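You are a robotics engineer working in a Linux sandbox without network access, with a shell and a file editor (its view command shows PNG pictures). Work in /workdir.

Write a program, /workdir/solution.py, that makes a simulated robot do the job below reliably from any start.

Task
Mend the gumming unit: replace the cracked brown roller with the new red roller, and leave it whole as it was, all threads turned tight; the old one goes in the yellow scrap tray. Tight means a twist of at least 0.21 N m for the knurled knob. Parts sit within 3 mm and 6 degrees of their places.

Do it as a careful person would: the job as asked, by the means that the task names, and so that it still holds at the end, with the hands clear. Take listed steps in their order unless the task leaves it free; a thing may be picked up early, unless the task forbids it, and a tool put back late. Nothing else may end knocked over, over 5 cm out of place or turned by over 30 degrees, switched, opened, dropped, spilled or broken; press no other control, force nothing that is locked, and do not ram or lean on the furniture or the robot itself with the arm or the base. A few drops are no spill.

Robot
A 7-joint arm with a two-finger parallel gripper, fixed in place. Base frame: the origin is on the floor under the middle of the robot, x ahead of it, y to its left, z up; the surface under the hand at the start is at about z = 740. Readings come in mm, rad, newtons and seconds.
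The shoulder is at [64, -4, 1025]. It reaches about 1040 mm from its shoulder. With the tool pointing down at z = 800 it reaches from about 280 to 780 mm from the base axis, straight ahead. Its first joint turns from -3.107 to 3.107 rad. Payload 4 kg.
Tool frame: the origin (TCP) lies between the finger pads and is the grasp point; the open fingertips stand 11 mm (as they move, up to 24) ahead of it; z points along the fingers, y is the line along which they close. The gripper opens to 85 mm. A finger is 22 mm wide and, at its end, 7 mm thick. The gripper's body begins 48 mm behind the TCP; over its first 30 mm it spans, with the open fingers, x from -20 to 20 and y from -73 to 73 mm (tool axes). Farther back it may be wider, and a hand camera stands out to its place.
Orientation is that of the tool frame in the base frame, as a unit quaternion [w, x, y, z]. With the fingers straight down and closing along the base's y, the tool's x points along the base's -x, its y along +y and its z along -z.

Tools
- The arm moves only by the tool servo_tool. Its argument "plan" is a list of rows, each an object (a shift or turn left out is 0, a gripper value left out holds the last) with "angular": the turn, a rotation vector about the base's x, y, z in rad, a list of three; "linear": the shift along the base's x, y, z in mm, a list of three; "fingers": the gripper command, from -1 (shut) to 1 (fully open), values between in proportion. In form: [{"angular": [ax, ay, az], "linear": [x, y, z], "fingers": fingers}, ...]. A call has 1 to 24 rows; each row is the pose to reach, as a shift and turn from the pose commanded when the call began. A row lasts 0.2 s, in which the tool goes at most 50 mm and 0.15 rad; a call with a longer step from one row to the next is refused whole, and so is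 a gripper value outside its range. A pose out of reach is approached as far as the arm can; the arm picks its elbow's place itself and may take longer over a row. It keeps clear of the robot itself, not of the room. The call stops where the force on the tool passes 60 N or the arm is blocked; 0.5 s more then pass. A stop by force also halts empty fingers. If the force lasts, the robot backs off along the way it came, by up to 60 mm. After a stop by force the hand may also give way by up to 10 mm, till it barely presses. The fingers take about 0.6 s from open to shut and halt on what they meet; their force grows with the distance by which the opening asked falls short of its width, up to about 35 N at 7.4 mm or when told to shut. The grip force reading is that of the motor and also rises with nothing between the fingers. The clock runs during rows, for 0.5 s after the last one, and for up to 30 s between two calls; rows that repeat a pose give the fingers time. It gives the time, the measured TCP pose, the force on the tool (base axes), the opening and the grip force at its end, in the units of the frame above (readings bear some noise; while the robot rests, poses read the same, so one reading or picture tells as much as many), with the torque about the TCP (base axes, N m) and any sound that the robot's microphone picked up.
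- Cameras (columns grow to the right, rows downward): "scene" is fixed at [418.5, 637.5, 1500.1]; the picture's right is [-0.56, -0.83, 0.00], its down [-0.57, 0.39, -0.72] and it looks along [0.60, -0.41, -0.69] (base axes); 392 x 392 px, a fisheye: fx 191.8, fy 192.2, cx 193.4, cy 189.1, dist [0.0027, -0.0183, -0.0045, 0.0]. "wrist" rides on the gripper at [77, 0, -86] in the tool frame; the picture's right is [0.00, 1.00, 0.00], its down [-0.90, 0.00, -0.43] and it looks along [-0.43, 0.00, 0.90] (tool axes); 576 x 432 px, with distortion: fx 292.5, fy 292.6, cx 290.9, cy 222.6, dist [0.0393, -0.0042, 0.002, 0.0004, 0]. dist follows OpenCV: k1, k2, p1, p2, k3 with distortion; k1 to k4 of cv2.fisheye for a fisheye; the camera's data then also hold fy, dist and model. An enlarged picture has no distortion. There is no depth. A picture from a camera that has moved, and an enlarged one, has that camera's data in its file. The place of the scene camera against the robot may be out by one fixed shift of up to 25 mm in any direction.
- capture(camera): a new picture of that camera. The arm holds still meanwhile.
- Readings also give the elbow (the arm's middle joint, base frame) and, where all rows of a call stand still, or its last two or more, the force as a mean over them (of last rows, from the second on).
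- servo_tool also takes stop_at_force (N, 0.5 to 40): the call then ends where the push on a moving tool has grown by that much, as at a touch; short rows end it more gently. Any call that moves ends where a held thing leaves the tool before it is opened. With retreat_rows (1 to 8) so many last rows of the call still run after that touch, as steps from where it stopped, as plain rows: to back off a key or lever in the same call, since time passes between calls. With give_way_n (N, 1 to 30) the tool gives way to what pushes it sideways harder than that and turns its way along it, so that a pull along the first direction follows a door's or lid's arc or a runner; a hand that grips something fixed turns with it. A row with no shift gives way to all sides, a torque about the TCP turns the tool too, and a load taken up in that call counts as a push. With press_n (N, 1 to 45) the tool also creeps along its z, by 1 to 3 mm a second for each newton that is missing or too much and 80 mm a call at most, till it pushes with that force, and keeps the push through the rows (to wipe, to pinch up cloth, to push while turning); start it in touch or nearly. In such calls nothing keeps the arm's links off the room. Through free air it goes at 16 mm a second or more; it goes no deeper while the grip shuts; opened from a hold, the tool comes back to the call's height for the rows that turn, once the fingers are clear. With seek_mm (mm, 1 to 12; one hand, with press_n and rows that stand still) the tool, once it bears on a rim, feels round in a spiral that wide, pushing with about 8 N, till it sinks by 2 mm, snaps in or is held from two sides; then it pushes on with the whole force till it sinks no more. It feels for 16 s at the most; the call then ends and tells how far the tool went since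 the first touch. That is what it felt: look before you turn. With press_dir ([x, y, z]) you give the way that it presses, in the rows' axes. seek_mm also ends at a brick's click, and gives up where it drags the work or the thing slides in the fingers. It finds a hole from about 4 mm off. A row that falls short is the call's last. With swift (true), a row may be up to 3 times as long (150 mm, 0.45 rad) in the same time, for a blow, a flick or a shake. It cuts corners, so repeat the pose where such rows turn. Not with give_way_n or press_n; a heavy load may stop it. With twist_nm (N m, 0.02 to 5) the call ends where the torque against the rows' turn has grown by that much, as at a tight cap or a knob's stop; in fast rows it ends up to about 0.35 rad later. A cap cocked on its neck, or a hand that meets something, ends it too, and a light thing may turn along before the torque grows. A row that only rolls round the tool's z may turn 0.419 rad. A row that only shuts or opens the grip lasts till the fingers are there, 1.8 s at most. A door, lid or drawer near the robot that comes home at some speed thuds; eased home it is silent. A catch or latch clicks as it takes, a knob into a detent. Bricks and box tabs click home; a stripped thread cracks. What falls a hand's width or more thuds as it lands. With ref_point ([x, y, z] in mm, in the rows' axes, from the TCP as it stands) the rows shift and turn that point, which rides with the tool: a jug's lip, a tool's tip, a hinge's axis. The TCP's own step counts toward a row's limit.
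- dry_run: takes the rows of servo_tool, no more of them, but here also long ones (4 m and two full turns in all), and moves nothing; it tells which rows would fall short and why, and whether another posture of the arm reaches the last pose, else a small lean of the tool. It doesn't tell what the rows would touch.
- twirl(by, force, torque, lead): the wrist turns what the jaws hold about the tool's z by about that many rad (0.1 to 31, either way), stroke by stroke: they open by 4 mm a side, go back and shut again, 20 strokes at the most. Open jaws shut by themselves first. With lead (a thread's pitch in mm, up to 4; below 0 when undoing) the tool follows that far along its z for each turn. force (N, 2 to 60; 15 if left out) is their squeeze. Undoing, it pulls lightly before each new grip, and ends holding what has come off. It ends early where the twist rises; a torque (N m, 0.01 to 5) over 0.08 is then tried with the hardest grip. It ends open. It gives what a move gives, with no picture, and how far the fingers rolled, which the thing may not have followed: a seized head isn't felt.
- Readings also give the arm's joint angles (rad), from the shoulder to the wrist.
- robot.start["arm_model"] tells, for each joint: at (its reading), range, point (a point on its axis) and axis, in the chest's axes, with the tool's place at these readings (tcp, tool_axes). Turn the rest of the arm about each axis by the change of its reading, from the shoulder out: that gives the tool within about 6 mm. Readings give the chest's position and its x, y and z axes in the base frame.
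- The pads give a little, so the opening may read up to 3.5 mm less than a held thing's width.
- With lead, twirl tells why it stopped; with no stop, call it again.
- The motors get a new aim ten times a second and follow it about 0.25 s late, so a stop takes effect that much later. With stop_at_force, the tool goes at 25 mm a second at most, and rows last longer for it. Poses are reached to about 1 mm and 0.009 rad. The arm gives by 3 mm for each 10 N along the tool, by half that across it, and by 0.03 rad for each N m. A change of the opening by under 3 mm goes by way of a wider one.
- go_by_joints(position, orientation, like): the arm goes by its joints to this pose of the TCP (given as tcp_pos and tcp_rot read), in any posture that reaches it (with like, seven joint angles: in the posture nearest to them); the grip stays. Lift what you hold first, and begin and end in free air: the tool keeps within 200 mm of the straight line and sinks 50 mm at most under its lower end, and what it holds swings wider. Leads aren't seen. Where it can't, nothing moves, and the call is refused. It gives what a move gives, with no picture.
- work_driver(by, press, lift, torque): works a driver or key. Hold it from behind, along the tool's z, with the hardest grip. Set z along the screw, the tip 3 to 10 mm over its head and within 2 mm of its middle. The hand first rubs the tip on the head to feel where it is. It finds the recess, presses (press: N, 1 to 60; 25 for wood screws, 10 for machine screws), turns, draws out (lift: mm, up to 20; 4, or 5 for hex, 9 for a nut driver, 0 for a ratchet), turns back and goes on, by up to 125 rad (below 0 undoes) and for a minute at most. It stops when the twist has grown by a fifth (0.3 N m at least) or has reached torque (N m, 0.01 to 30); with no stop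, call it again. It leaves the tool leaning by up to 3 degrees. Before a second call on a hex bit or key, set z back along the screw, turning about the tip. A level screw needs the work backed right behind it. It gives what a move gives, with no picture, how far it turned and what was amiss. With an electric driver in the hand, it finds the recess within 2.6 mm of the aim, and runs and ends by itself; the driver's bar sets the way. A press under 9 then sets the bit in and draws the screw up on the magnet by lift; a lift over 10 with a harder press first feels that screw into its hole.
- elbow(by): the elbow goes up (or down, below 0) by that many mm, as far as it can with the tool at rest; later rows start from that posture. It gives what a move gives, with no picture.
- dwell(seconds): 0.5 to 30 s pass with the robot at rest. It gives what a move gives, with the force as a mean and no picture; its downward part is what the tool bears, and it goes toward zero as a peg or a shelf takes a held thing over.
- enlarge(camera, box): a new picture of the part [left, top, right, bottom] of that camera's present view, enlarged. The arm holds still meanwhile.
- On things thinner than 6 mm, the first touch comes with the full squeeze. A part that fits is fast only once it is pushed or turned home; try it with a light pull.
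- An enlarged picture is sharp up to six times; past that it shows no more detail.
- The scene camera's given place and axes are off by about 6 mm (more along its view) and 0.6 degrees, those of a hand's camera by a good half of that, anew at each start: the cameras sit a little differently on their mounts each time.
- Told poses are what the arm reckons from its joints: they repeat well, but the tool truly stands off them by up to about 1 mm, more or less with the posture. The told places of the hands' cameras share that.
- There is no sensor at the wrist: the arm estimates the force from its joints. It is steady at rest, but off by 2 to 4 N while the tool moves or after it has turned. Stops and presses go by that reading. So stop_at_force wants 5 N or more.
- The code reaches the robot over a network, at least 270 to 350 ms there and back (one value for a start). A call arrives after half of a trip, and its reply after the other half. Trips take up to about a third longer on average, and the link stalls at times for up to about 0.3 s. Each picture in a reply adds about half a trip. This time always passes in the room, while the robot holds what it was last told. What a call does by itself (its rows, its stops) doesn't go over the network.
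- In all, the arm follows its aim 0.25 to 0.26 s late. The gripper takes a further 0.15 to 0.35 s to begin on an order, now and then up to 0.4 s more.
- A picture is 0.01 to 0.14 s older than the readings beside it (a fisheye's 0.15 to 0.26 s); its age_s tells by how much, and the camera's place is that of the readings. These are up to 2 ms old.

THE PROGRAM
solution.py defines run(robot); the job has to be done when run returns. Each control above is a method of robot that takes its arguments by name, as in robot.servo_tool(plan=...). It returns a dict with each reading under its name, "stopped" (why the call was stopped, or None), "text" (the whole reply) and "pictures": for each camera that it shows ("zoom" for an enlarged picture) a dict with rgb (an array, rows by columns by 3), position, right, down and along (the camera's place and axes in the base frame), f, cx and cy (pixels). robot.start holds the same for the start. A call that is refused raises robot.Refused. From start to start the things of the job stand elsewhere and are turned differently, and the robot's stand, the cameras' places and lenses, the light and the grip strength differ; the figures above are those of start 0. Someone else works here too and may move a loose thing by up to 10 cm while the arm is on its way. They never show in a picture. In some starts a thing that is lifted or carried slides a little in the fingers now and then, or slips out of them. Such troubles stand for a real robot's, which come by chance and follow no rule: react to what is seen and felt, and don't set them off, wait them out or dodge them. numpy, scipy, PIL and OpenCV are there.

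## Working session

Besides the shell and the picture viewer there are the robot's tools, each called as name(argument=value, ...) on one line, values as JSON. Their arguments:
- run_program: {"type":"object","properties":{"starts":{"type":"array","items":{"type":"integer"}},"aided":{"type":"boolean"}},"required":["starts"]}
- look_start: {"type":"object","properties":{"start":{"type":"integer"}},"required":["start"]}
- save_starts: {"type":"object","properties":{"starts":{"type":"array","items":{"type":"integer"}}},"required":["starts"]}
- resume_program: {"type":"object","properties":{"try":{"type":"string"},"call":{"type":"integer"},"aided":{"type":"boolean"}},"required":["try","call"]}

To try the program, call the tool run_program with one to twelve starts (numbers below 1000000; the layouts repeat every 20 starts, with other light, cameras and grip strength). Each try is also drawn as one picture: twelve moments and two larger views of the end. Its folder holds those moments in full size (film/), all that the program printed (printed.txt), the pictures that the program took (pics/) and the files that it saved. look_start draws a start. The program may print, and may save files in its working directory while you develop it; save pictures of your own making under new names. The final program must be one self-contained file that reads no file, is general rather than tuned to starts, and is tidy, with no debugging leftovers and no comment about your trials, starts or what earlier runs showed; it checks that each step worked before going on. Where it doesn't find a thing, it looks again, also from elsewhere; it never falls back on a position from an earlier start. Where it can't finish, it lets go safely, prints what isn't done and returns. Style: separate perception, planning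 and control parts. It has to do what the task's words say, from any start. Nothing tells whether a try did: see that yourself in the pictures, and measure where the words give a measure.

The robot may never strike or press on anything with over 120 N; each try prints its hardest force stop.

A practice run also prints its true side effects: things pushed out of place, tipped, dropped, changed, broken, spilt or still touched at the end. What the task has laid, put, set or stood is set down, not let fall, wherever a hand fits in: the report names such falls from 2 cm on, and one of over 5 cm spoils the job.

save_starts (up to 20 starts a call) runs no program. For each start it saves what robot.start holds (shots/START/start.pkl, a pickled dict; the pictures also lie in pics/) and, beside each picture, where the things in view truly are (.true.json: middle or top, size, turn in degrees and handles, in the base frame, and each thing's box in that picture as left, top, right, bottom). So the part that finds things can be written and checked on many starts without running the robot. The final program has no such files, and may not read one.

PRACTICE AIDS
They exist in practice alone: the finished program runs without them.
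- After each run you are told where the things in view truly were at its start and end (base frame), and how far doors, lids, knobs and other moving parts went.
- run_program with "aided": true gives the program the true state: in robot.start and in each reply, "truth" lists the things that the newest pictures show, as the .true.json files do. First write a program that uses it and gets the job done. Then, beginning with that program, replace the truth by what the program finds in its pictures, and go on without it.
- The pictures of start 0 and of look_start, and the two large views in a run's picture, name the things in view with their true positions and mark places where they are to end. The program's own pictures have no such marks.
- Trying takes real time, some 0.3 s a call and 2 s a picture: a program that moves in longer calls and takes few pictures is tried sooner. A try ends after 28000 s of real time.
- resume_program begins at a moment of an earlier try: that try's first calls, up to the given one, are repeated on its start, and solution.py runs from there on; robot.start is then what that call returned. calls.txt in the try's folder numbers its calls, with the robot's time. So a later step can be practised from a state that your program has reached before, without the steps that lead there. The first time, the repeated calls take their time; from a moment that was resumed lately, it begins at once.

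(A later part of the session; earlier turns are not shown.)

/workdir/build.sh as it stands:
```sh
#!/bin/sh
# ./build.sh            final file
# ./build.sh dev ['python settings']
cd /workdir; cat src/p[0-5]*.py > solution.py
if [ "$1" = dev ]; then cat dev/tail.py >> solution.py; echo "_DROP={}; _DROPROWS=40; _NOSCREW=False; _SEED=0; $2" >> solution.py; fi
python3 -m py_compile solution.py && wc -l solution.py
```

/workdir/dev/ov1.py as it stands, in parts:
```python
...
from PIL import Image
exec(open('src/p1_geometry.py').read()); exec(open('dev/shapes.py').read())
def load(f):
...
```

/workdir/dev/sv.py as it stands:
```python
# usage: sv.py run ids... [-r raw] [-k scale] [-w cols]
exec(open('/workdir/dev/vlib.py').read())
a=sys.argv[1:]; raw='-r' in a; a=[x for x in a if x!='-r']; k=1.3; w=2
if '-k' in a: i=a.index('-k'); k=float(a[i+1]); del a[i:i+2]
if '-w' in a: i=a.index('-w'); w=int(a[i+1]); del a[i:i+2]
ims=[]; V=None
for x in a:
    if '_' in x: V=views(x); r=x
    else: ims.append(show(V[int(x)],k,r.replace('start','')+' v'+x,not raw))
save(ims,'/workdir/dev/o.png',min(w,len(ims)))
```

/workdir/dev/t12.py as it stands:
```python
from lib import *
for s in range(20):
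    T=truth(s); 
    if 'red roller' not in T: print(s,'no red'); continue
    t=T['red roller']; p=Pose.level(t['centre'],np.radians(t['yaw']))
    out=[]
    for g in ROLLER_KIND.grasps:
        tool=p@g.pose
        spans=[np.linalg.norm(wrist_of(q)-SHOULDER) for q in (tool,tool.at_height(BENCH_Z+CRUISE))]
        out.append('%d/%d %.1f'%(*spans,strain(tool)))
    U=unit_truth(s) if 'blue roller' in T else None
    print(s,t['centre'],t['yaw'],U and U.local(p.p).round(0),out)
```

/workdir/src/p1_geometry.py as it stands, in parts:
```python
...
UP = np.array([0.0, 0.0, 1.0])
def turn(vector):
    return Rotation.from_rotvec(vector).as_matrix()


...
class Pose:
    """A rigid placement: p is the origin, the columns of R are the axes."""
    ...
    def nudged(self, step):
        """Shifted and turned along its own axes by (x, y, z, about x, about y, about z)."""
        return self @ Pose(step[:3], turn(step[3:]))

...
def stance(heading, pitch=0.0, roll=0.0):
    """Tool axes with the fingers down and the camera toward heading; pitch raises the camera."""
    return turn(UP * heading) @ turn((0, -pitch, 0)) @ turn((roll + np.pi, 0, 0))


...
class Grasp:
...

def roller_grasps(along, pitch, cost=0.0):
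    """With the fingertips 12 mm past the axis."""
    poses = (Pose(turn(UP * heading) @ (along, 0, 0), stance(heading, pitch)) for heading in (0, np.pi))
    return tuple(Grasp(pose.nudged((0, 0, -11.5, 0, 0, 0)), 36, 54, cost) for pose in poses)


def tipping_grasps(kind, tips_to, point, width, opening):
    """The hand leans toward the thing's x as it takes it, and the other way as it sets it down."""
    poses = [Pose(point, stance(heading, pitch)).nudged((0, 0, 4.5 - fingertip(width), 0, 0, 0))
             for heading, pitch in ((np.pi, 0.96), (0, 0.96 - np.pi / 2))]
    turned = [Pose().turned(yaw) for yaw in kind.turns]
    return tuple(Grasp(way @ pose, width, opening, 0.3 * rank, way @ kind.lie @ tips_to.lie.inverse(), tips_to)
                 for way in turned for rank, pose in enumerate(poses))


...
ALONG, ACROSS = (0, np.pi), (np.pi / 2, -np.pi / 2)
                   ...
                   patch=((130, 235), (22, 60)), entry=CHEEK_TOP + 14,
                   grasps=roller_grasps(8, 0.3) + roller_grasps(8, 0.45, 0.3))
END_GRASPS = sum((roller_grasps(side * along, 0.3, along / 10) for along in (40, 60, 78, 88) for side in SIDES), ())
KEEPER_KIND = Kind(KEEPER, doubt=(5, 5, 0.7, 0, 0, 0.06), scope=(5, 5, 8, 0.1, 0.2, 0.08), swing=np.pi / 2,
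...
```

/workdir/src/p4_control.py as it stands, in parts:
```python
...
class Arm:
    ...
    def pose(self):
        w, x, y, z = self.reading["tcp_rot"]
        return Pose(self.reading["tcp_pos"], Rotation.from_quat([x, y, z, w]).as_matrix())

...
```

```bash
cd /workdir && python3 - <<'E'
p='src/p1_geometry.py'; s=open(p).read()
old=s[s.index('def roller_grasps'):s.index('def tipping_grasps')]
new='''def roller_grasps(along, pitch, cost=0.0, roll=0.0):
    """With the fingertips 12 mm past the axis, or less where the hand leans round it."""
    tilt, depth = Pose(R=turn((roll, 0, 0))), -11.5 - 17 * abs(roll)
    poses = (Pose(turn(UP * heading) @ (along, 0, 0), stance(heading, pitch)) for heading in ALONG)
    return tuple(Grasp(tilt @ pose.nudged((0, 0, depth, 0, 0, 0)), 36, 54, cost, tilt) for pose in poses)


'''
s=s.replace(old,new)
s=s.replace('''grasps=roller_grasps(8, 0.3) + roller_grasps(8, 0.45, 0.3))''','''grasps=roller_grasps(8, 0.3) + roller_grasps(8, 0.45, 0.3)
                   + roller_grasps(8, 0.3, 1.0, 0.2) + roller_grasps(8, 0.3, 1.0, -0.2))''')
open(p,'w').write(s)
E
cd dev && python3 t12.py | cut -c1-220 | sed -n '2,4p;6p'; cd .. && ./build.sh dev
```

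```text
1 [638.0, -426.0, 767.0] 12.0 [ -42. -336.   27.] ['665/686 1.1', '779/797 inf', '639/657 0.2', '812/826 inf', '715/733 inf', '824/840 inf', '615/637 0.2', '739/757 inf']
2 [677.0, 312.0, 764.0] -60.0 [  19. -268.   24.] ['693/713 inf', '703/723 inf', '697/714 inf', '711/728 inf', '632/653 0.7', '642/663 0.8', '754/772 inf', '763/781 inf']
3 [671.0, -299.0, 764.0] -132.0 [  -9. -309.   24.] ['710/730 inf', '663/684 1.3', '727/744 inf', '657/675 0.9', '654/674 1.4', '602/624 0.5', '767/785 inf', '723/742 inf']
5 [155.0, -696.0, 764.0] -154.0 [  22. -292.   24.] ['681/702 2.2', '735/754 inf', '673/691 1.7', '754/770 inf', '621/642 0.5', '680/700 2.7', '741/759 inf', '792/809 inf']
1635 solution.py
```

run_program(starts=[2,4,10,13,5,8], aided=true)

```text
start 2: the program ran to its end; ended at 1162 s after 439 calls; force stops 0; side effects: none; picture: runs/021_start2/film.png
truly, at the start (base frame, mm): red roller middle [677.0, 312.0, 764.0], turned -60.0 degrees; blue roller middle [474.0, 488.0, 814.0], turned -45.0 degrees; bearing keeper middle [400.0, 562.0, 833.0], turned -45.0 degrees; bearing keeper middle [548.0, 414.0, 833.0], turned -45.0 degrees; knurled knob middle [380.0, 543.0, 849.0], turned -45.0 degrees; knurled knob middle [529.0, 395.0, 849.0], turned -45.0 degrees; cracked brown roller middle [474.0, 488.0, 778.0], turned -45.0 degrees; scrap top [276.0, 771.0, 744.0], turned -45.0 degrees
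truly, at the end (base frame, mm): red roller middle [474.0, 488.0, 778.0], turned -45.0 degrees; blue roller middle [475.0, 488.0, 814.0], turned -45.0 degrees; bearing keeper middle [400.0, 562.0, 833.0], turned -45.0 degrees; bearing keeper middle [549.0, 415.0, 833.0], turned -45.0 degrees; knurled knob middle [381.0, 543.0, 849.0], turned -80.0 degrees; knurled knob middle [530.0, 395.0, 849.0], turned -63.0 degrees; cracked brown roller middle [273.0, 771.0, 762.0], turned -134.0 degrees; scrap top [275.0, 770.0, 744.0], turned -45.0 degrees; yellow scrap tray middle [275.0, 770.0, 755.0], turned -45.0 degrees; roller frame middle [474.0, 488.0, 796.0], turned -45.0 degrees
The unit is mended.

start 4: the program ran to its end; ended at 841 s after 397 calls; force stops 0; side effects: none; picture: runs/021_start4/film.png
truly, at the start (base frame, mm): red roller middle [644.0, -346.0, 764.0], turned -25.0 degrees; blue roller middle [580.0, -90.0, 814.0], turned -90.0 degrees; bearing keeper middle [580.0, 15.0, 833.0], turned -90.0 degrees; bearing keeper middle [580.0, -195.0, 833.0], turned -90.0 degrees; knurled knob middle [553.0, 15.0, 849.0], turned -90.0 degrees; knurled knob middle [553.0, -195.0, 849.0], turned -90.0 degrees; cracked brown roller middle [580.0, -90.0, 778.0], turned -90.0 degrees; scrap top [640.0, 250.0, 744.0], turned -90.0 degrees; roller frame middle [580.0, -90.0, 796.0], turned -90.0 degrees
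truly, at the end (base frame, mm): red roller middle [644.0, -346.0, 764.0], turned -25.0 degrees; blue roller middle [430.0, -90.0, 758.0], turned -90.0 degrees; bearing keeper middle [429.0, 69.0, 747.0], turned -90.0 degrees; bearing keeper middle [430.0, -251.0, 747.0], turned -90.0 degrees; knurled knob middle [368.0, 18.0, 749.0], turned 0.0 degrees; knurled knob middle [370.0, -201.0, 749.0], turned 20.0 degrees; cracked brown roller middle [580.0, 321.0, 758.0], turned 179.0 degrees; scrap top [640.0, 248.0, 744.0], turned -90.0 degrees; roller frame middle [580.0, -90.0, 796.0], turned -90.0 degrees; roller cradle middle [661.0, -384.0, 755.0], turned 2.0 degrees; roller leaflet middle [893.0, -63.0, 873.0], turned -83.0 degrees
put the brown roller in the scrap tray: it does not keep still
put the brown roller in the scrap tray: it does not keep still
put the brown roller in the scrap tray: it does not keep still
put the brown roller in the scrap tray: it does not keep still
put the brown roller in the scrap tray: it slipped out of the fingers
put the brown roller in the scrap tray: the arm did not reach [ 530.  -82. 1035.] (None)
put the brown roller in the scrap tray: there is no room for the hand
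put the brown roller in the scrap tray: there is no room for the hand
Not done: put the brown roller in the scrap tray; fit the red roller; fit the blue roller; fit the right keeper; fit the left keeper; fit the right knob; fit the left knob; see that the brown roller is still in the scrap tray

start 10: the program ran to its end; ended at 1357 s after 497 calls; force stops 0; side effects: none; picture: runs/021_start10/film.png
truly, at the start (base frame, mm): red roller middle [640.0, -198.0, 758.0], turned -3.0 degrees; blue roller middle [630.0, -40.0, 814.0], turned -90.0 degrees; bearing keeper middle [630.0, 65.0, 833.0], turned -90.0 degrees; bearing keeper middle [630.0, -145.0, 833.0], turned -90.0 degrees; knurled knob middle [603.0, 65.0, 849.0], turned -90.0 degrees; knurled knob middle [603.0, -145.0, 849.0], turned -90.0 degrees; cracked brown roller middle [630.0, -40.0, 778.0], turned -90.0 degrees; scrap top [638.0, 163.0, 744.0], turned -90.0 degrees; yellow scrap tray middle [638.0, 163.0, 755.0], turned -90.0 degrees
truly, at the end (base frame, mm): red roller middle [630.0, -40.0, 778.0], turned -90.0 degrees; blue roller middle [630.0, -40.0, 814.0], turned -90.0 degrees; bearing keeper middle [630.0, 65.0, 833.0], turned -90.0 degrees; bearing keeper middle [629.0, -144.0, 833.0], turned -90.0 degrees; knurled knob middle [603.0, 65.0, 849.0], turned -135.0 degrees; knurled knob middle [603.0, -145.0, 849.0], turned -117.0 degrees; cracked brown roller middle [638.0, 164.0, 762.0], turned 0.0 degrees; scrap top [638.0, 163.0, 744.0], turned -90.0 degrees; yellow scrap tray middle [638.0, 163.0, 755.0], turned -90.0 degrees; roller frame middle [630.0, -40.0, 796.0], turned -90.0 degrees; roller leaflet middle [926.0, -91.0, 873.0], turned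 -94.0 degrees
take off the blue roller: it slipped out of the fingers
put the brown roller in the scrap tray: it slipped out of the fingers
put the brown roller in the scrap tray: it slipped out of the fingers
put the brown roller in the scrap tray: it slipped out of the fingers
The unit is mended.

start 13: the program ran to its end; ended at 1282 s after 514 calls; force stops 0; side effects: none; picture: runs/021_start13/film.png
truly, at the start (base frame, mm): red roller middle [731.0, 158.0, 767.0], turned 39.0 degrees; blue roller middle [544.0, 417.0, 814.0], turned -45.0 degrees; bearing keeper middle [470.0, 491.0, 833.0], turned -45.0 degrees; bearing keeper middle [619.0, 343.0, 833.0], turned -45.0 degrees; knurled knob middle [451.0, 472.0, 849.0], turned -45.0 degrees; cracked brown roller middle [544.0, 417.0, 778.0], turned -45.0 degrees; scrap top [346.0, 700.0, 744.0], turned -45.0 degrees; bench scale middle [-283.0, 368.0, 909.0], turned 48.0 degrees
truly, at the end (base frame, mm): red roller middle [544.0, 417.0, 778.0], turned 135.0 degrees; blue roller middle [544.0, 417.0, 814.0], turned -45.0 degrees; bearing keeper middle [470.0, 491.0, 833.0], turned -45.0 degrees; bearing keeper middle [618.0, 343.0, 833.0], turned -45.0 degrees; knurled knob middle [451.0, 472.0, 849.0], turned 16.0 degrees; cracked brown roller middle [345.0, 699.0, 762.0], turned -135.0 degrees; scrap top [346.0, 700.0, 744.0], turned -45.0 degrees; yellow scrap tray middle [346.0, 700.0, 755.0], turned -45.0 degrees; roller frame middle [544.0, 417.0, 796.0], turned -45.0 degrees
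put the brown roller in the scrap tray: it does not keep still
put the brown roller in the scrap tray: it does not keep still
put the brown roller in the scrap tray: it does not keep still
The unit is mended.

start 5: the program ran to its end; ended at 1060 s after 554 calls; force stops 0; side effects: none; picture: runs/021_start5/film.png
truly, at the start (base frame, mm): red roller middle [155.0, -696.0, 764.0], turned -154.0 degrees; blue roller middle [346.0, -474.0, 814.0], turned -135.0 degrees; bearing keeper middle [421.0, -400.0, 833.0], turned -135.0 degrees; bearing keeper middle [272.0, -548.0, 833.0], turned -135.0 degrees; knurled knob middle [402.0, -380.0, 849.0], turned -135.0 degrees; knurled knob middle [253.0, -529.0, 849.0], turned -135.0 degrees; cracked brown roller middle [346.0, -474.0, 778.0], turned -135.0 degrees; scrap top [629.0, -276.0, 744.0], turned -135.0 degrees; roller frame middle [346.0, -474.0, 796.0], turned -135.0 degrees
truly, at the end (base frame, mm): red roller middle [155.0, -696.0, 764.0], turned -154.0 degrees; blue roller middle [241.0, -368.0, 758.0], turned -135.0 degrees; bearing keeper middle [360.0, -262.0, 747.0], turned -135.0 degrees; bearing keeper middle [128.0, -481.0, 747.0], turned -135.0 degrees; knurled knob middle [120.0, -403.0, 749.0], turned -14.0 degrees; cracked brown roller middle [14.0, -594.0, 758.0], turned -135.0 degrees; scrap top [629.0, -276.0, 744.0], turned -135.0 degrees; punch die middle [-7.0, -757.0, 750.0], turned 45.0 degrees; punch die middle [-49.0, -799.0, 750.0], turned 45.0 degrees; spacer middle [57.0, -806.0, 747.0], turned 45.0 degrees; roller cradle middle [211.0, -695.0, 755.0], turned -38.0 degrees; spacer middle [14.0, -849.0, 747.0], turned 45.0 degrees; back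 stop middle [170.0, -849.0, 780.0], turned 45.0 degrees; back stop middle [141.0, -877.0, 780.0], turned 45.0 degrees; punch pin middle [113.0, -905.0, 773.0], turned 45.0 degrees; pin block middle [127.0, -891.0, 759.0], turned -135.0 degrees
put the brown roller in the scrap tray: it does not keep still
put the brown roller in the scrap tray: it does not keep still
put the brown roller in the scrap tray: it does not keep still
put the brown roller in the scrap tray: it does not keep still
put the brown roller in the scrap tray: it does not keep still
put the brown roller in the scrap tray: it does not keep still
put the brown roller in the scrap tray: it does not keep still
put the brown roller in the scrap tray: it does not keep still
Not done: put the brown roller in the scrap tray; fit the red roller; fit the blue roller; fit the right keeper; fit the left keeper; fit the right knob; fit the left knob; see that the brown roller is still in the scrap tray

start 8: the program ran to its end; ended at 1057 s after 489 calls; force stops 0; side effects: gr scrap was pushed out of place; picture: runs/021_start8/film.png
truly, at the start (base frame, mm): red roller middle [606.0, -340.0, 764.0], turned 93.0 degrees; blue roller middle [580.0, -40.0, 814.0], turned -90.0 degrees; bearing keeper middle [580.0, 65.0, 833.0], turned -90.0 degrees; bearing keeper middle [580.0, -145.0, 833.0], turned -90.0 degrees; knurled knob middle [553.0, 65.0, 849.0], turned -90.0 degrees; knurled knob middle [553.0, -145.0, 849.0], turned -90.0 degrees; cracked brown roller middle [580.0, -40.0, 778.0], turned -90.0 degrees; scrap top [640.0, 300.0, 744.0], turned -90.0 degrees; roller frame middle [580.0, -40.0, 796.0], turned -90.0 degrees
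truly, at the end (base frame, mm): red roller middle [606.0, -340.0, 764.0], turned 93.0 degrees; blue roller middle [393.0, -41.0, 758.0], turned -95.0 degrees; bearing keeper middle [429.0, 120.0, 747.0], turned -90.0 degrees; bearing keeper middle [440.0, -200.0, 747.0], turned -90.0 degrees; knurled knob middle [370.0, 70.0, 749.0], turned -97.0 degrees; knurled knob middle [359.0, -150.0, 749.0], turned -73.0 degrees; cracked brown roller middle [565.0, 625.0, 758.0], turned 180.0 degrees; scrap top [658.0, 245.0, 744.0], turned -79.0 degrees; roller frame middle [580.0, -40.0, 796.0], turned -90.0 degrees; roller leaflet middle [853.0, -14.0, 873.0], turned -86.0 degrees; roller cradle middle [630.0, -310.0, 755.0], turned 0.0 degrees; yellow scrap tray middle [658.0, 245.0, 755.0], turned -79.0 degrees
truly, parts that move: bench scale tare button slides from 0 (shut) to 2 (open) mm: -0 at the start, -0 to -0 on the way, -0 at the end
take off the blue roller: it slipped out of the fingers
put the brown roller in the scrap tray: it does not keep still
put the brown roller in the scrap tray: it does not keep still
put the brown roller in the scrap tray: it slipped out of the fingers
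put the brown roller in the scrap tray: it does not keep still
put the brown roller in the scrap tray: it does not keep still
put the brown roller in the scrap tray: it does not keep still
put the brown roller in the scrap tray: it slipped out of the fingers
put the brown roller in the scrap tray: there is no room for the hand
Not done: put the brown roller in the scrap tray; fit the red roller; fit the blue roller; fit the right keeper; fit the left keeper; fit the right knob; fit the left knob; see that the brown roller is still in the scrap tray
```

```bash
cd /workdir; for s in 4 10 8; do echo == $s; grep -n -E "ATTEMPT|TROUBLE|GAP|GRIP|left the tool|INSPECTED|TRAY" runs/021_start$s/log.txt | cut -c1-230 | head -90 | awk 'NR>22'; done | head -150
```

```text
== 4
254: 491.7   fit v39 TRAY up1 sup 0.80 at [636.96 249.83 740.33] yaw 0.001 d [-2.94  0.08  0.38] r[0. 0. 1.] 
259: 500.2   fit v42 TRAY up1 sup 0.71 at [639.92 249.83 739.87] yaw 3.142 d [ 1.89  2.19 -0.84] r[ 0.  0. -0.] 
262: 503.8   fit v43 TRAY up1 sup 0.80 at [639.74 249.65 740.32] yaw 0.000 d [-0.18 -0.19  0.45] r[0. 0. 0.] 
267: 512.3   fit v46 TRAY up1 sup 0.70 at [639.54 249.43 739.78] yaw 3.141 d [ 2.8   2.33 -0.94] r[ 0.  0. -0.] 
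270: 516.0   fit v47 TRAY up1 sup 0.81 at [636.73 249.52 740.36] yaw 0.002 d [-2.81  0.09  0.58] r[0. 0. 2.] 
275: 524.4   fit v50 TRAY up1 sup 0.72 at [639.66 249.33 739.86] yaw -3.141 d [ 1.7   1.68 -0.86] r[0. 0. 0.] 
278: 528.1   fit v51 TRAY up1 sup 0.82 at [639.66 249.61 740.41] yaw 0.002 d [-0.    0.28  0.55] r[0. 0. 2.] 
283: 536.5   fit v54 TRAY up1 sup 0.72 at [639.79 249.43 739.78] yaw -3.141 d [ 2.54  1.2  -0.94] r[0. 0. 1.] 
284: 536.5 TROUBLE in align it does not keep still
290: 545.0   fit v57 TRAY up1 sup 0.69 at [639.86 249.38 739.71] yaw -0.000 d [-1.78 -1.91 -1.01] r[ 0.  0. -0.] 
294: 548.5   fit v58 TRAY up1 sup 0.84 at [639.23 249.62 740.1 ] yaw 0.002 d [-0.63  0.24  0.4 ] r[0. 0. 2.] 
299: 556.9   fit v61 TRAY up1 sup 0.72 at [639.29 248.49 737.59] yaw 0.001 d [-3.27 -2.75 -3.13] r[0. 0. 1.] 
302: 560.4   fit v62 TRAY up1 sup 0.83 at [639.86 249.88 740.14] yaw 0.002 d [0.57 1.39 2.55] r[0. 0. 1.] 
307: 568.7   fit v65 TRAY up1 sup 0.70 at [639.67 249.69 739.6 ] yaw -3.141 d [ 2.18  2.75 -1.11] r[0. 0. 0.] 
310: 572.2   fit v66 TRAY up1 sup 0.82 at [640.16 249.35 740.22] yaw 0.003 d [ 0.49 -0.33  0.62] r[0. 0. 3.] 
315: 581.0   fit v69 TRAY up1 sup 0.70 at [640.   249.72 739.88] yaw -3.142 d [ 1.13  1.17 -0.84] r[0. 0. 0.] 
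318: 584.5   fit v70 TRAY up1 sup 0.80 at [639.65 249.56 740.48] yaw 0.002 d [-0.35 -0.16  0.6 ] r[0. 0. 2.] 
323: 593.0   fit v73 TRAY up1 sup 0.74 at [640.42 249.88 740.74] yaw 0.000 d [-1.71 -1.57  0.02] r[0. 0. 0.] 
326: 596.6   fit v74 TRAY up1 sup 0.74 at [639.93 249.47 740.37] yaw 0.001 d [-0.49 -0.41 -0.37] r[0. 0. 1.] 
331: 605.2   fit v77 TRAY up1 sup 0.70 at [639.76 249.4  739.65] yaw 3.142 d [ 2.69  2.45 -1.07] r[ 0.  0. -0.] 
332: 605.2 TROUBLE in align it does not keep still
338: 613.8   fit v80 TRAY up1 sup 0.70 at [639.76 249.56 739.7 ] yaw -0.000 d [-1.57 -2.09 -1.02] r[ 0.  0. -0.] 
342: 617.4   fit v81 TRAY up1 sup 0.79 at [639.99 249.63 740.28] yaw 0.001 d [0.23 0.08 0.58] r[0. 0. 1.] 
347: 626.1   fit v84 TRAY up1 sup 0.72 at [640.33 249.76 740.03] yaw 3.141 d [ 1.88  2.03 -0.68] r[ 0.  0. -0.] 
350: 629.6   fit v85 TRAY up1 sup 0.80 at [639.72 249.49 740.54] yaw 0.002 d [-0.61 -0.27  0.5 ] r[0. 0. 2.] 
355: 638.1   fit v88 TRAY up1 sup 0.72 at [639.02 248.69 737.26] yaw 0.001 d [-3.33 -3.01 -3.46] r[0. 0. 1.] 
358: 641.7   fit v89 TRAY up1 sup 0.78 at [639.44 249.59 739.95] yaw 0.002 d [0.42 0.91 2.69] r[0. 0. 1.] 
363: 650.2   fit v92 TRAY up1 sup 0.71 at [639.71 249.8  739.79] yaw 3.141 d [ 2.3   2.42 -0.93] r[ 0.  0. -1.] 
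366: 653.9   fit v93 TRAY up1 sup 0.82 at [639.2  249.48 740.3 ] yaw 0.002 d [-0.51 -0.32  0.51] r[0. 0. 2.] 
371: 662.4   fit v96 TRAY up1 sup 0.73 at [639.93 249.65 739.73] yaw 3.141 d [ 2.79  1.81 -0.98] r[ 0.  0. -0.] 
374: 666.0   fit v97 TRAY up1 sup 0.80 at [635.53 249.4  740.26] yaw 0.002 d [-4.4  -0.26  0.52] r[0. 0. 2.] 
379: 674.5   fit v100 TRAY up1 sup 0.70 at [639.96 249.7  739.71] yaw 3.141 d [ 1.15  1.94 -1.  ] r[ 0.  0. -0.] 
380: 674.5 TROUBLE in align it does not keep still
386: 683.2   fit v103 TRAY up1 sup 0.72 at [639.48 249.68 739.51] yaw -3.142 d [ 1.6   2.03 -1.2 ] r[0. 0. 0.] 
390: 686.7   fit v104 TRAY up1 sup 0.78 at [639.3  249.56 740.2 ] yaw 0.002 d [-0.18 -0.12  0.69] r[0. 0. 1.] 
395: 695.3   fit v107 TRAY up1 sup 0.71 at [639.93 249.62 739.79] yaw 3.141 d [ 1.44  2.16 -0.93] r[ 0.  0. -1.] 
398: 698.7   fit v108 TRAY up1 sup 0.81 at [639.21 249.3  740.38] yaw 0.001 d [-0.72 -0.32  0.59] r[0. 0. 2.] 
403: 707.1   fit v111 TRAY up1 sup 0.71 at [639.67 249.72 739.67] yaw -3.141 d [ 1.76  2.21 -1.05] r[0. 0. 0.] 
406: 710.6   fit v112 TRAY up1 sup 0.83 at [640.07 249.39 740.27] yaw 0.002 d [ 0.4  -0.33  0.59] r[0. 0. 2.] 
411: 719.1   fit v115 TRAY up1 sup 0.73 at [639.06 248.47 737.45] yaw 0.001 d [-3.09 -2.77 -3.27] r[0. 0. 1.] 
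414: 722.7   fit v116 TRAY up1 sup 0.77 at [635.48 249.66 739.97] yaw 0.002 d [-3.58  1.19  2.52] r[0. 0. 1.] 
419: 731.2   fit v119 TRAY up1 sup 0.72 at [639.91 249.58 739.79] yaw 3.141 d [ 1.49  1.08 -0.92] r[ 0.  0. -0.] 
422: 734.8   fit v120 TRAY up1 sup 0.95 at [642.28 249.72 740.33] yaw 0.001 d [2.37 0.15 0.54] r[0. 0. 1.] 
427: 743.5   fit v123 TRAY up1 sup 0.73 at [639.71 249.6  739.87] yaw -3.141 d [ 2.08  1.92 -0.84] r[0. 0. 1.] 
428: 743.5 TROUBLE in align it does not keep still
434: 752.0   fit v126 TRAY up1 sup 0.70 at [639.67 249.76 739.82] yaw 3.142 d [ 1.37  2.26 -0.9 ] r[ 0.  0. -0.] 
436: 755.1   > servo 9 [ 137.5 -163.9 -180. ] [-0.06  0.31 -0.4 ]  -> [630.6, 274.4, 932.4] F [0.4, -2.2, -2.3] Mz 0.1 w 0.0 j3/7 -0.974 -0.771 ['heard: thud', 'stopped in row 8: the held thing left the tool']
437: 755.1 TROUBLE in align it slipped out of the fingers
441: 758.1 TROUBLE in search the arm did not reach [ 530.  -82. 1035.] (None)
442: 758.1 TROUBLE in recover the arm did not reach [ 530.  -82. 1035.] (None)
472: 793.8 INSPECTED True brown roller kind 0  (array([579.4 , 320.4 , 759.03]), -1, np.float64(0.0)) true ([580.0, 321.0, 758.0], 179.0, 70) v129
475: 797.8   fit v131 TRAY up1 sup 0.81 at [639.86 247.85 739.55] yaw -0.006 d [ 0.46 -4.48 -1.16] r[ 0.  0. -6.] 
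489: 810.6 INSPECTED True brown roller kind 0  (array([579.61, 320.32, 759.01]), -1, np.float64(0.0)) true ([580.0, 321.0, 758.0], 179.0, 70) v133
495: 815.0 TROUBLE in pull_free there is no room for the hand
496: 815.0 TROUBLE in take there is no room for the hand
501: 820.4   fit v136 TRAY up1 sup 0.78 at [639.88 247.8  739.43] yaw 3.136 d [-0.47  4.87 -1.29] r[ 0.  0. -6.] 
515: 833.2 INSPECTED True brown roller kind 0  (array([579.49, 320.24, 758.96]), 0, np.float64(0.0)) true ([580.0, 321.0, 758.0], 179.0, 70) v138
521: 837.5 TROUBLE in pull_free there is no room for the hand
522: 837.5 TROUBLE in take there is no room for the hand
523: 837.5 ATTEMPT withdraw
== 10
306: 595.3   fit v45 TRAY up1 sup 0.62 at [637.46 162.74 739.46] yaw 3.132 d [ 0.57 -0.49  1.03] r[0. 0. 0.] 
311: 603.9   fit v48 TRAY up1 sup 0.73 at [638.05 162.1  738.14] yaw 3.132 d [ 1.21  0.38 -1.75] r[  0.   0. -10.] 
313: 607.9 TROUBLE in search it slipped out of the fingers
314: 607.9 TROUBLE in align it slipped out of the fingers
343: 636.7 INSPECTED True brown roller kind 0  (array([642.31, -57.68, 777.62]), -163, np.float64(0.0)) true ([643.0, -58.0, 778.0], 17.0, 0) v51
346: 641.3   fit v53 TRAY up1 sup 0.87 at [638.09 162.13 738.47] yaw -0.010 d [-0.17 -1.96 -1.42] r[  0.   0. -10.] 
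360: 654.7 INSPECTED True brown roller kind 0  (array([642.55, -57.83, 777.73]), -163, np.float64(0.0)) true ([643.0, -58.0, 778.0], 17.0, 0) v55
373: 671.9 TROUBLE in lift it slipped out of the fingers
374: 671.9 TROUBLE in take it slipped out of the fingers
403: 700.8 INSPECTED True brown roller kind 0  (array([648.96, -73.91, 777.75]), -163, np.float64(0.0)) true ([649.0, -74.0, 778.0], 17.0, 51) v61
406: 705.4   fit v63 TRAY up1 sup 0.87 at [637.76 162.3  738.4 ] yaw -0.010 d [-0.62 -0.66 -1.49] r[  0.   0. -10.] 
420: 718.7 INSPECTED True brown roller kind 0  (array([648.96, -73.98, 777.72]), -163, np.float64(0.0)) true ([649.0, -74.0, 778.0], 17.0, 51) v65
434: 738.5   > servo 8 [-11.7 232.8   0. ] [ 0.2   0.03 -0.3 ]  -> [642.0, 139.4, 904.4] F [0.2, 1.1, -0.5] Mz -0.04 w 0.0 j3/7 -0.845 -0.876 ['heard: thud', 'stopped in row 7: the held thing left the tool']
435: 738.5 TROUBLE in align it slipped out of the fingers
464: 767.2 INSPECTED False brown roller kind 0  False true ([651.0, -34.0, 778.0], 11.0, 64) v71
469: 777.8 INSPECTED False brown roller kind 0  False true ([651.0, -34.0, 778.0], 11.0, 64) v73
486: 793.1 INSPECTED True brown roller kind 0  (array([650.04, -34.09, 777.54]), -169, np.float64(0.0)) true ([651.0, -34.0, 778.0], 11.0, 64) v76
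489: 797.9   fit v78 TRAY up1 sup 0.88 at [638.09 162.36 738.35] yaw 3.132 d [-0.02  1.21 -1.55] r[ 0.  0. -9.] 
503: 811.7 INSPECTED True brown roller kind 0  (array([650.25, -34.07, 777.89]), -169, np.float64(0.0)) true ([651.0, -34.0, 778.0], 11.0, 64) v80
519: 831.2   fit v84 TRAY up1 sup 0.62 at [637.48 162.56 739.31] yaw 3.132 d [ 0.61 -0.19  0.97] r[ 0.  0. -1.] 
524: 840.0   fit v87 TRAY up1 sup 0.73 at [639.76 160.57 735.72] yaw 3.133 d [-1.06  0.84 -4.17] r[ 0.  0. -8.] 
526: 844.2   fit v88 TRAY up1 sup 0.72 at [637.73 164.41 738.33] yaw -3.136 d [ 0.06 -2.61 -1.56] r[0. 0. 5.] 
529: 847.9   fit v89 TRAY up1 sup 0.69 at [637.58 162.91 739.42] yaw 3.132 d [0.15 1.51 1.09] r[  0.   0. -15.] 
530: 847.9 GRIP [-1.83  0.11  2.22] r[-0. 50. -1.] aim-pose [-0.04 -0.08  0.27] r[-2. -2.  0.]
536: 857.1 GAP 1.69 brown roller
542: 863.1 ATTEMPT fit the red roller
560: 884.0 GRIP [0.47 0.02 0.54] r[ -0. -23.   5.] aim-pose [-0.04 -0.33  0.13] r[ 0.  1. -2.]
566: 898.9 GAP -0.83 red roller
575: 905.4 ATTEMPT fit the blue roller
593: 924.8 GRIP [0.49 0.01 0.37] r[ -0. -20.   1.] aim-pose [-0.1  -0.21  0.32] r[ 1. -2.  1.]
598: 934.1 GAP -0.05 blue roller
607: 940.2 ATTEMPT fit the right keeper
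625: 960.3 GRIP [0.42 0.08 0.72] r[-0. -7. -1.] aim-pose [ 0.15 -0.13 -0.07] r[-0. -1. -1.]
630: 969.3 GAP 0.33 right keeper
639: 974.8 ATTEMPT fit the left keeper
657: 996.2 GRIP [0.43 0.12 0.31] r[-0. -7. -2.] aim-pose [ 0.    0.65 -0.07] r[-3.  4. -2.]
663:1006.6 GAP -0.16 left keeper
672:1012.1 ATTEMPT fit the right knob
690:1031.4 GRIP [0.06 0.13 1.12] r[ -0. -11.   0.] aim-pose [-0.3  -0.25 -0.27] r[ 1.  1. -1.]
695:1037.3 GAP -0.50 right knob
725:1175.6 ATTEMPT fit the left knob
743:1196.1 GRIP [0.13 0.04 0.04] r[  0. -14.   0.] aim-pose [-0.04  0.32  0.33] r[-0. -1. -1.]
748:1202.1 GAP -1.11 left knob
778:1337.8 ATTEMPT see that the brown roller is still in the scrap tray
781:1341.6   fit v115 TRAY up1 sup 0.87 at [637.95 162.53 738.61] yaw -0.010 d [-0.25 -1.67 -1.28] r[  0.   0. -10.] 
791:1353.5 INSPECTED True brown roller kind 0  (array([638.04, 163.63, 761.87]), 180, np.float64(0.0)) true ([638.0, 164.0, 762.0], 0.0, 64) v117
792:1353.5 ATTEMPT withdraw
== 8
271: 543.0   fit v41 TRAY up1 sup 0.72 at [640.22 299.24 739.94] yaw 0.001 d [-0.38 -0.21 -0.22] r[0. 0. 4.] 
276: 551.4   fit v44 TRAY up1 sup 0.74 at [640.57 299.53 740.33] yaw 3.137 d [2.1  1.03 0.24] r[ 0.  0. -4.] 
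280: 554.8   fit v45 TRAY up1 sup 0.71 at [640.13 299.19 740.16] yaw 0.001 d [-0.44 -0.34 -0.17] r[0. 0. 5.] 
285: 563.3   fit v48 TRAY up1 sup 0.75 at [640.49 299.54 740.34] yaw 3.138 d [2.58 1.05 0.26] r[ 0.  0. -3.] 
288: 566.9   fit v49 TRAY up1 sup 0.74 at [640.12 298.96 739.76] yaw 0.002 d [-0.37 -0.58 -0.58] r[0. 0. 5.] 
293: 575.3   fit v52 TRAY up1 sup 0.75 at [640.67 299.58 740.15] yaw -0.003 d [-2.61 -1.6   0.06] r[ 0.  0. -3.] 
296: 578.9   fit v53 TRAY up1 sup 0.75 at [640.17 298.92 739.81] yaw 0.001 d [-0.5  -0.66 -0.34] r[0. 0. 4.] 
301: 587.3   fit v56 TRAY up1 sup 0.74 at [639.57 298.23 736.84] yaw -0.002 d [-3.21 -2.51 -3.25] r[ 0.  0. -2.] 
302: 587.3 TROUBLE in align it does not keep still
308: 596.3   fit v59 TRAY up1 sup 0.76 at [640.47 299.7  740.62] yaw 3.138 d [1.61 0.88 0.54] r[ 0.  0. -4.] 
312: 599.8   fit v60 TRAY up1 sup 0.73 at [640.22 299.1  740.15] yaw 0.001 d [-0.25 -0.6  -0.47] r[0. 0. 5.] 
317: 608.3   fit v63 TRAY up1 sup 0.73 at [640.49 299.84 740.32] yaw 3.139 d [2.8  0.81 0.24] r[0. 0. 6.] 
320: 611.9   fit v64 TRAY up1 sup 0.69 at [640.3  299.16 740.07] yaw 0.001 d [-0.19 -0.67 -0.25] r[0. 0. 4.] 
325: 620.6   fit v67 TRAY up1 sup 0.75 at [640.3  299.85 740.56] yaw 3.138 d [2.28 1.06 0.47] r[ 0.  0. -3.] 
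328: 624.1   fit v68 TRAY up1 sup 0.73 at [640.16 299.26 739.88] yaw 0.001 d [-0.14 -0.59 -0.68] r[0. 0. 4.] 
333: 632.9   fit v71 TRAY up1 sup 0.74 at [640.54 299.64 740.62] yaw 3.139 d [2.46 1.59 0.53] r[ 0.  0. -3.] 
336: 636.5   fit v72 TRAY up1 sup 0.77 at [640.02 299.13 740.07] yaw 0.000 d [-0.52 -0.51 -0.56] r[0. 0. 3.] 
341: 645.1   fit v75 TRAY up1 sup 0.73 at [640.5  299.73 740.43] yaw 3.139 d [2.25 1.41 0.34] r[ 0.  0. -2.] 
344: 648.6   fit v76 TRAY up1 sup 0.68 at [639.88 299.09 739.96] yaw 0.000 d [-0.62 -0.64 -0.46] r[0. 0. 3.] 
349: 657.4   fit v79 TRAY up1 sup 0.74 at [640.15 299.66 740.33] yaw 3.139 d [2.92 0.7  0.24] r[ 0.  0. -3.] 
350: 657.4 TROUBLE in align it does not keep still
356: 666.2   fit v82 TRAY up1 sup 0.75 at [640.31 299.56 740.21] yaw 3.139 d [2.19 1.11 0.12] r[ 0.  0. -3.] 
360: 669.7   fit v83 TRAY up1 sup 0.77 at [639.62 299.23 739.6 ] yaw 0.001 d [-0.69 -0.33 -0.6 ] r[0. 0. 3.] 
365: 678.5   fit v86 TRAY up1 sup 0.73 at [640.58 299.76 740.6 ] yaw -0.001 d [-1.51 -0.51  0.51] r[ 0.  0. -1.] 
368: 682.1   fit v87 TRAY up1 sup 0.74 at [639.68 299.08 739.98] yaw 0.000 d [-0.9  -0.68 -0.62] r[0. 0. 2.] 
373: 690.7   fit v90 TRAY up1 sup 0.74 at [640.64 299.46 740.59] yaw 3.138 d [2.28 0.88 0.5 ] r[ 0.  0. -4.] 
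376: 694.3   fit v91 TRAY up1 sup 0.74 at [640.01 299.21 740.21] yaw 0.000 d [-0.63 -0.25 -0.37] r[0. 0. 4.] 
380: 703.7   > servo 7 [-29.  210.  -70.1] [0. 0. 0.]  -> [504.5, 453.9, 1085.1] F [0.4, 1.0, -0.6] Mz 0.14 w 0.0 j3/7 -1.012 -0.735 ['heard: thud', 'stopped in row 7: the held thing left the tool']
381: 703.7 TROUBLE in search it slipped out of the fingers
382: 703.7 TROUBLE in align it slipped out of the fingers
415: 738.0 INSPECTED True brown roller kind 0  (array([457.77, 554.99, 756.99]), 61, np.float64(0.0)) true ([457.0, 555.0, 758.0], -119.0, 113) v96
418: 741.5   fit v98 TRAY up1 sup 0.83 at [640.92 299.   738.66] yaw -3.142 d [-0.35  1.91 -1.43] r[0. 0. 0.] 
432: 755.1 INSPECTED True brown roller kind 0  (array([457.8 , 554.91, 756.8 ]), 61, np.float64(0.0)) true ([457.0, 555.0, 758.0], -119.0, 113) v100
448: 776.3   fit v104 TRAY up1 sup 0.70 at [640.56 299.4  739.59] yaw 0.001 d [-0.36  0.4   0.93] r[0. 0. 1.] 
453: 784.8   fit v107 TRAY up1 sup 0.74 at [640.15 299.27 740.19] yaw 3.139 d [2.33 0.9  0.1 ] r[ 0.  0. -3.] 
457: 788.3   fit v108 TRAY up1 sup 0.74 at [640.17 299.08 740.17] yaw 0.002 d [ 0.02 -0.19 -0.02] r[0. 0. 4.] 
462: 797.0   fit v111 TRAY up1 sup 0.74 at [640.42 299.58 740.76] yaw 3.139 d [2.27 1.14 0.67] r[ 0.  0. -2.] 
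466: 800.5   fit v112 TRAY up1 sup 0.67 at [639.75 299.19 740.13] yaw 0.002 d [-0.68 -0.39 -0.63] r[0. 0. 4.] 
471: 809.3   fit v115 TRAY up1 sup 0.75 at [640.66 299.6  740.35] yaw -0.004 d [-2.52 -0.67  0.26] r[ 0.  0. -4.] 
474: 813.0   fit v116 TRAY up1 sup 0.72 at [640.03 299.09 739.97] yaw 0.001 d [-0.63 -0.52 -0.38] r[0. 0. 5.] 
```

```bash
cd /workdir && grep -h -B3 -A1 -E "TROUBLE in (lift|align|search|lower) it slipped" runs/021_start10/log.txt runs/021_start8/log.txt | cut -c1-250 | grep -v "TROUBLE in take"; python3 dev/sv.py 021_start4 39 021_start8 41 021_start10 45 021_start5 45 -k 1.0 -w 2
```

```text
 529.9   > servo 2 [ 0.   0.  47.9] [0. 0. 0.]  -> [629.7, -45.6, 904.4] F [-0.4, -1.7, -5.7] Mz -0.07 w 35.6 j3/7 -0.351 -1.951 
 529.9 ALIGN blue roller
 532.2   > servo 6 [-159.7   21.     0. ] [-0.  0.  0.]  -> [469.7, -23.3, 905.2] F [0.7, -0.5, -0.5] Mz -0.08 w 0.0 j3/7 -0.41 -2.159 ['heard: thud', 'stopped in row 6: the held thing left the tool']
 532.2 TROUBLE in align it slipped out of the fingers
 532.2 RECOVER
--
 603.9   > servo 7 [ 13.7 211.5 -70.1] [ 0. -0. -0.]  -> [534.9, 341.1, 1084.6] F [-0.8, -2.4, -5.2] Mz 0.08 w 35.6 j3/7 -0.853 -0.757 
 603.9   fit v48 TRAY up1 sup 0.73 at [638.05 162.1  738.14] yaw 3.132 d [ 1.21  0.38 -1.75] r[  0.   0. -10.] 
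 607.9   > servo 11 [ 108.2 -385.1    0.2] [ 0.  0. -0.]  -> [643.5, -44.3, 1085.4] F [-1.8, -1.8, -0.2] Mz 0.04 w 0.0 j3/7 -0.974 0.04 ['heard: thud']
 607.9 TROUBLE in search it slipped out of the fingers
 607.9 TROUBLE in align it slipped out of the fingers
 607.9 RECOVER
--
 668.8   > servo 2 [0. 0. 0.] [0. 0. 0.]  -> [646.3, -56.0, 788.0] F [0.5, -0.5, 0.3] Mz -0.11 w 35.6 j3/7 -0.778 -0.257 
 670.2   > servo 2 [0. 0. 8.] [-0.  0. -0.] {'stop_at_force': 12} -> [646.8, -55.9, 795.9] F [-1.7, 1.2, -3.3] Mz -0.19 w 35.6 j3/7 -0.792 -0.244 
 671.9   > servo 4 [  0.    0.  109.3] [-0.  0. -0.]  -> [647.1, -55.8, 905.9] F [-0.8, 0.0, -0.3] Mz 0.05 w 17.2 j3/7 -0.948 -0.119 ['heard: thud']
 671.9 TROUBLE in lift it slipped out of the fingers
--
 736.2   > servo 4 [  0.    0.  109.8] [0. 0. 0.]  -> [652.8, -70.9, 905.2] F [0.9, -0.2, -5.9] Mz -0.04 w 36.0 j3/7 -0.922 -0.314 
 736.2 ALIGN brown roller scrap tray
 738.5   > servo 8 [-11.7 232.8   0. ] [ 0.2   0.03 -0.3 ]  -> [642.0, 139.4, 904.4] F [0.2, 1.1, -0.5] Mz -0.04 w 0.0 j3/7 -0.845 -0.876 ['heard: thud', 'stopped in row 7: the held thing left the tool']
 738.5 TROUBLE in align it slipped out of the fingers
 738.5 RECOVER
--
 462.7   > servo 2 [ 0.   0.  47.9] [0. 0. 0.]  -> [579.5, -45.1, 905.1] F [1.4, 0.6, -3.9] Mz -0.16 w 35.5 j3/7 -0.353 -1.998 
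 462.7 ALIGN blue roller
 464.7   > servo 6 [-149.5    0.6    0. ] [ 0. -0. -0.]  -> [429.9, -44.8, 905.2] F [1.8, -0.4, 0.1] Mz -0.18 w 0.0 j3/7 -0.375 -2.115 ['heard: thud']
 464.7 TROUBLE in align it slipped out of the fingers
 464.7 RECOVER
--
 697.4   > servo 7 [-52.1 -23.6 130.1] [ 0.03 -0.11  0.48]  -> [595.7, 276.1, 1035.7] F [0.3, -0.2, -4.9] Mz 0.16 w 35.9 j3/7 -1.103 -0.501 
 700.1   > servo 6 [-62.7 -32.3 119.8] [-0.  0.  0.]  -> [532.8, 243.9, 1155.3] F [0.0, 0.6, -5.4] Mz 0.11 w 35.9 j3/7 -1.213 -0.419 
 703.7   > servo 7 [-29.  210.  -70.1] [0. 0. 0.]  -> [504.5, 453.9, 1085.1] F [0.4, 1.0, -0.6] Mz 0.14 w 0.0 j3/7 -1.012 -0.735 ['heard: thud', 'stopped in row 7: the held thing left the tool']
 703.7 TROUBLE in search it slipped out of the fingers
 703.7 TROUBLE in align it slipped out of the fingers
 703.7 RECOVER
--
 994.0   > servo 7 [-29.  209.8 -70. ] [-0.  0. -0.]  -> [503.3, 453.0, 1085.3] F [-0.3, 0.5, -5.4] Mz 0.02 w 35.9 j3/7 -1.108 -0.766 
 994.0   fit v176 TRAY up1 sup 0.77 at [640.59 299.52 740.27] yaw 3.139 d [2.68 0.77 0.18] r[ 0.  0. -3.] 
 997.1   > servo 9 [ 143.4 -152.9 -180.2] [-0.01  0.06 -0.48]  -> [614.3, 333.8, 945.8] F [0.7, -0.9, -2.3] Mz 0.22 w 0.0 j3/7 -1.004 -0.995 ['heard: thud', 'stopped in row 7: the held thing left the tool']
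 997.1 TROUBLE in align it slipped out of the fingers
 997.1 RECOVER
```

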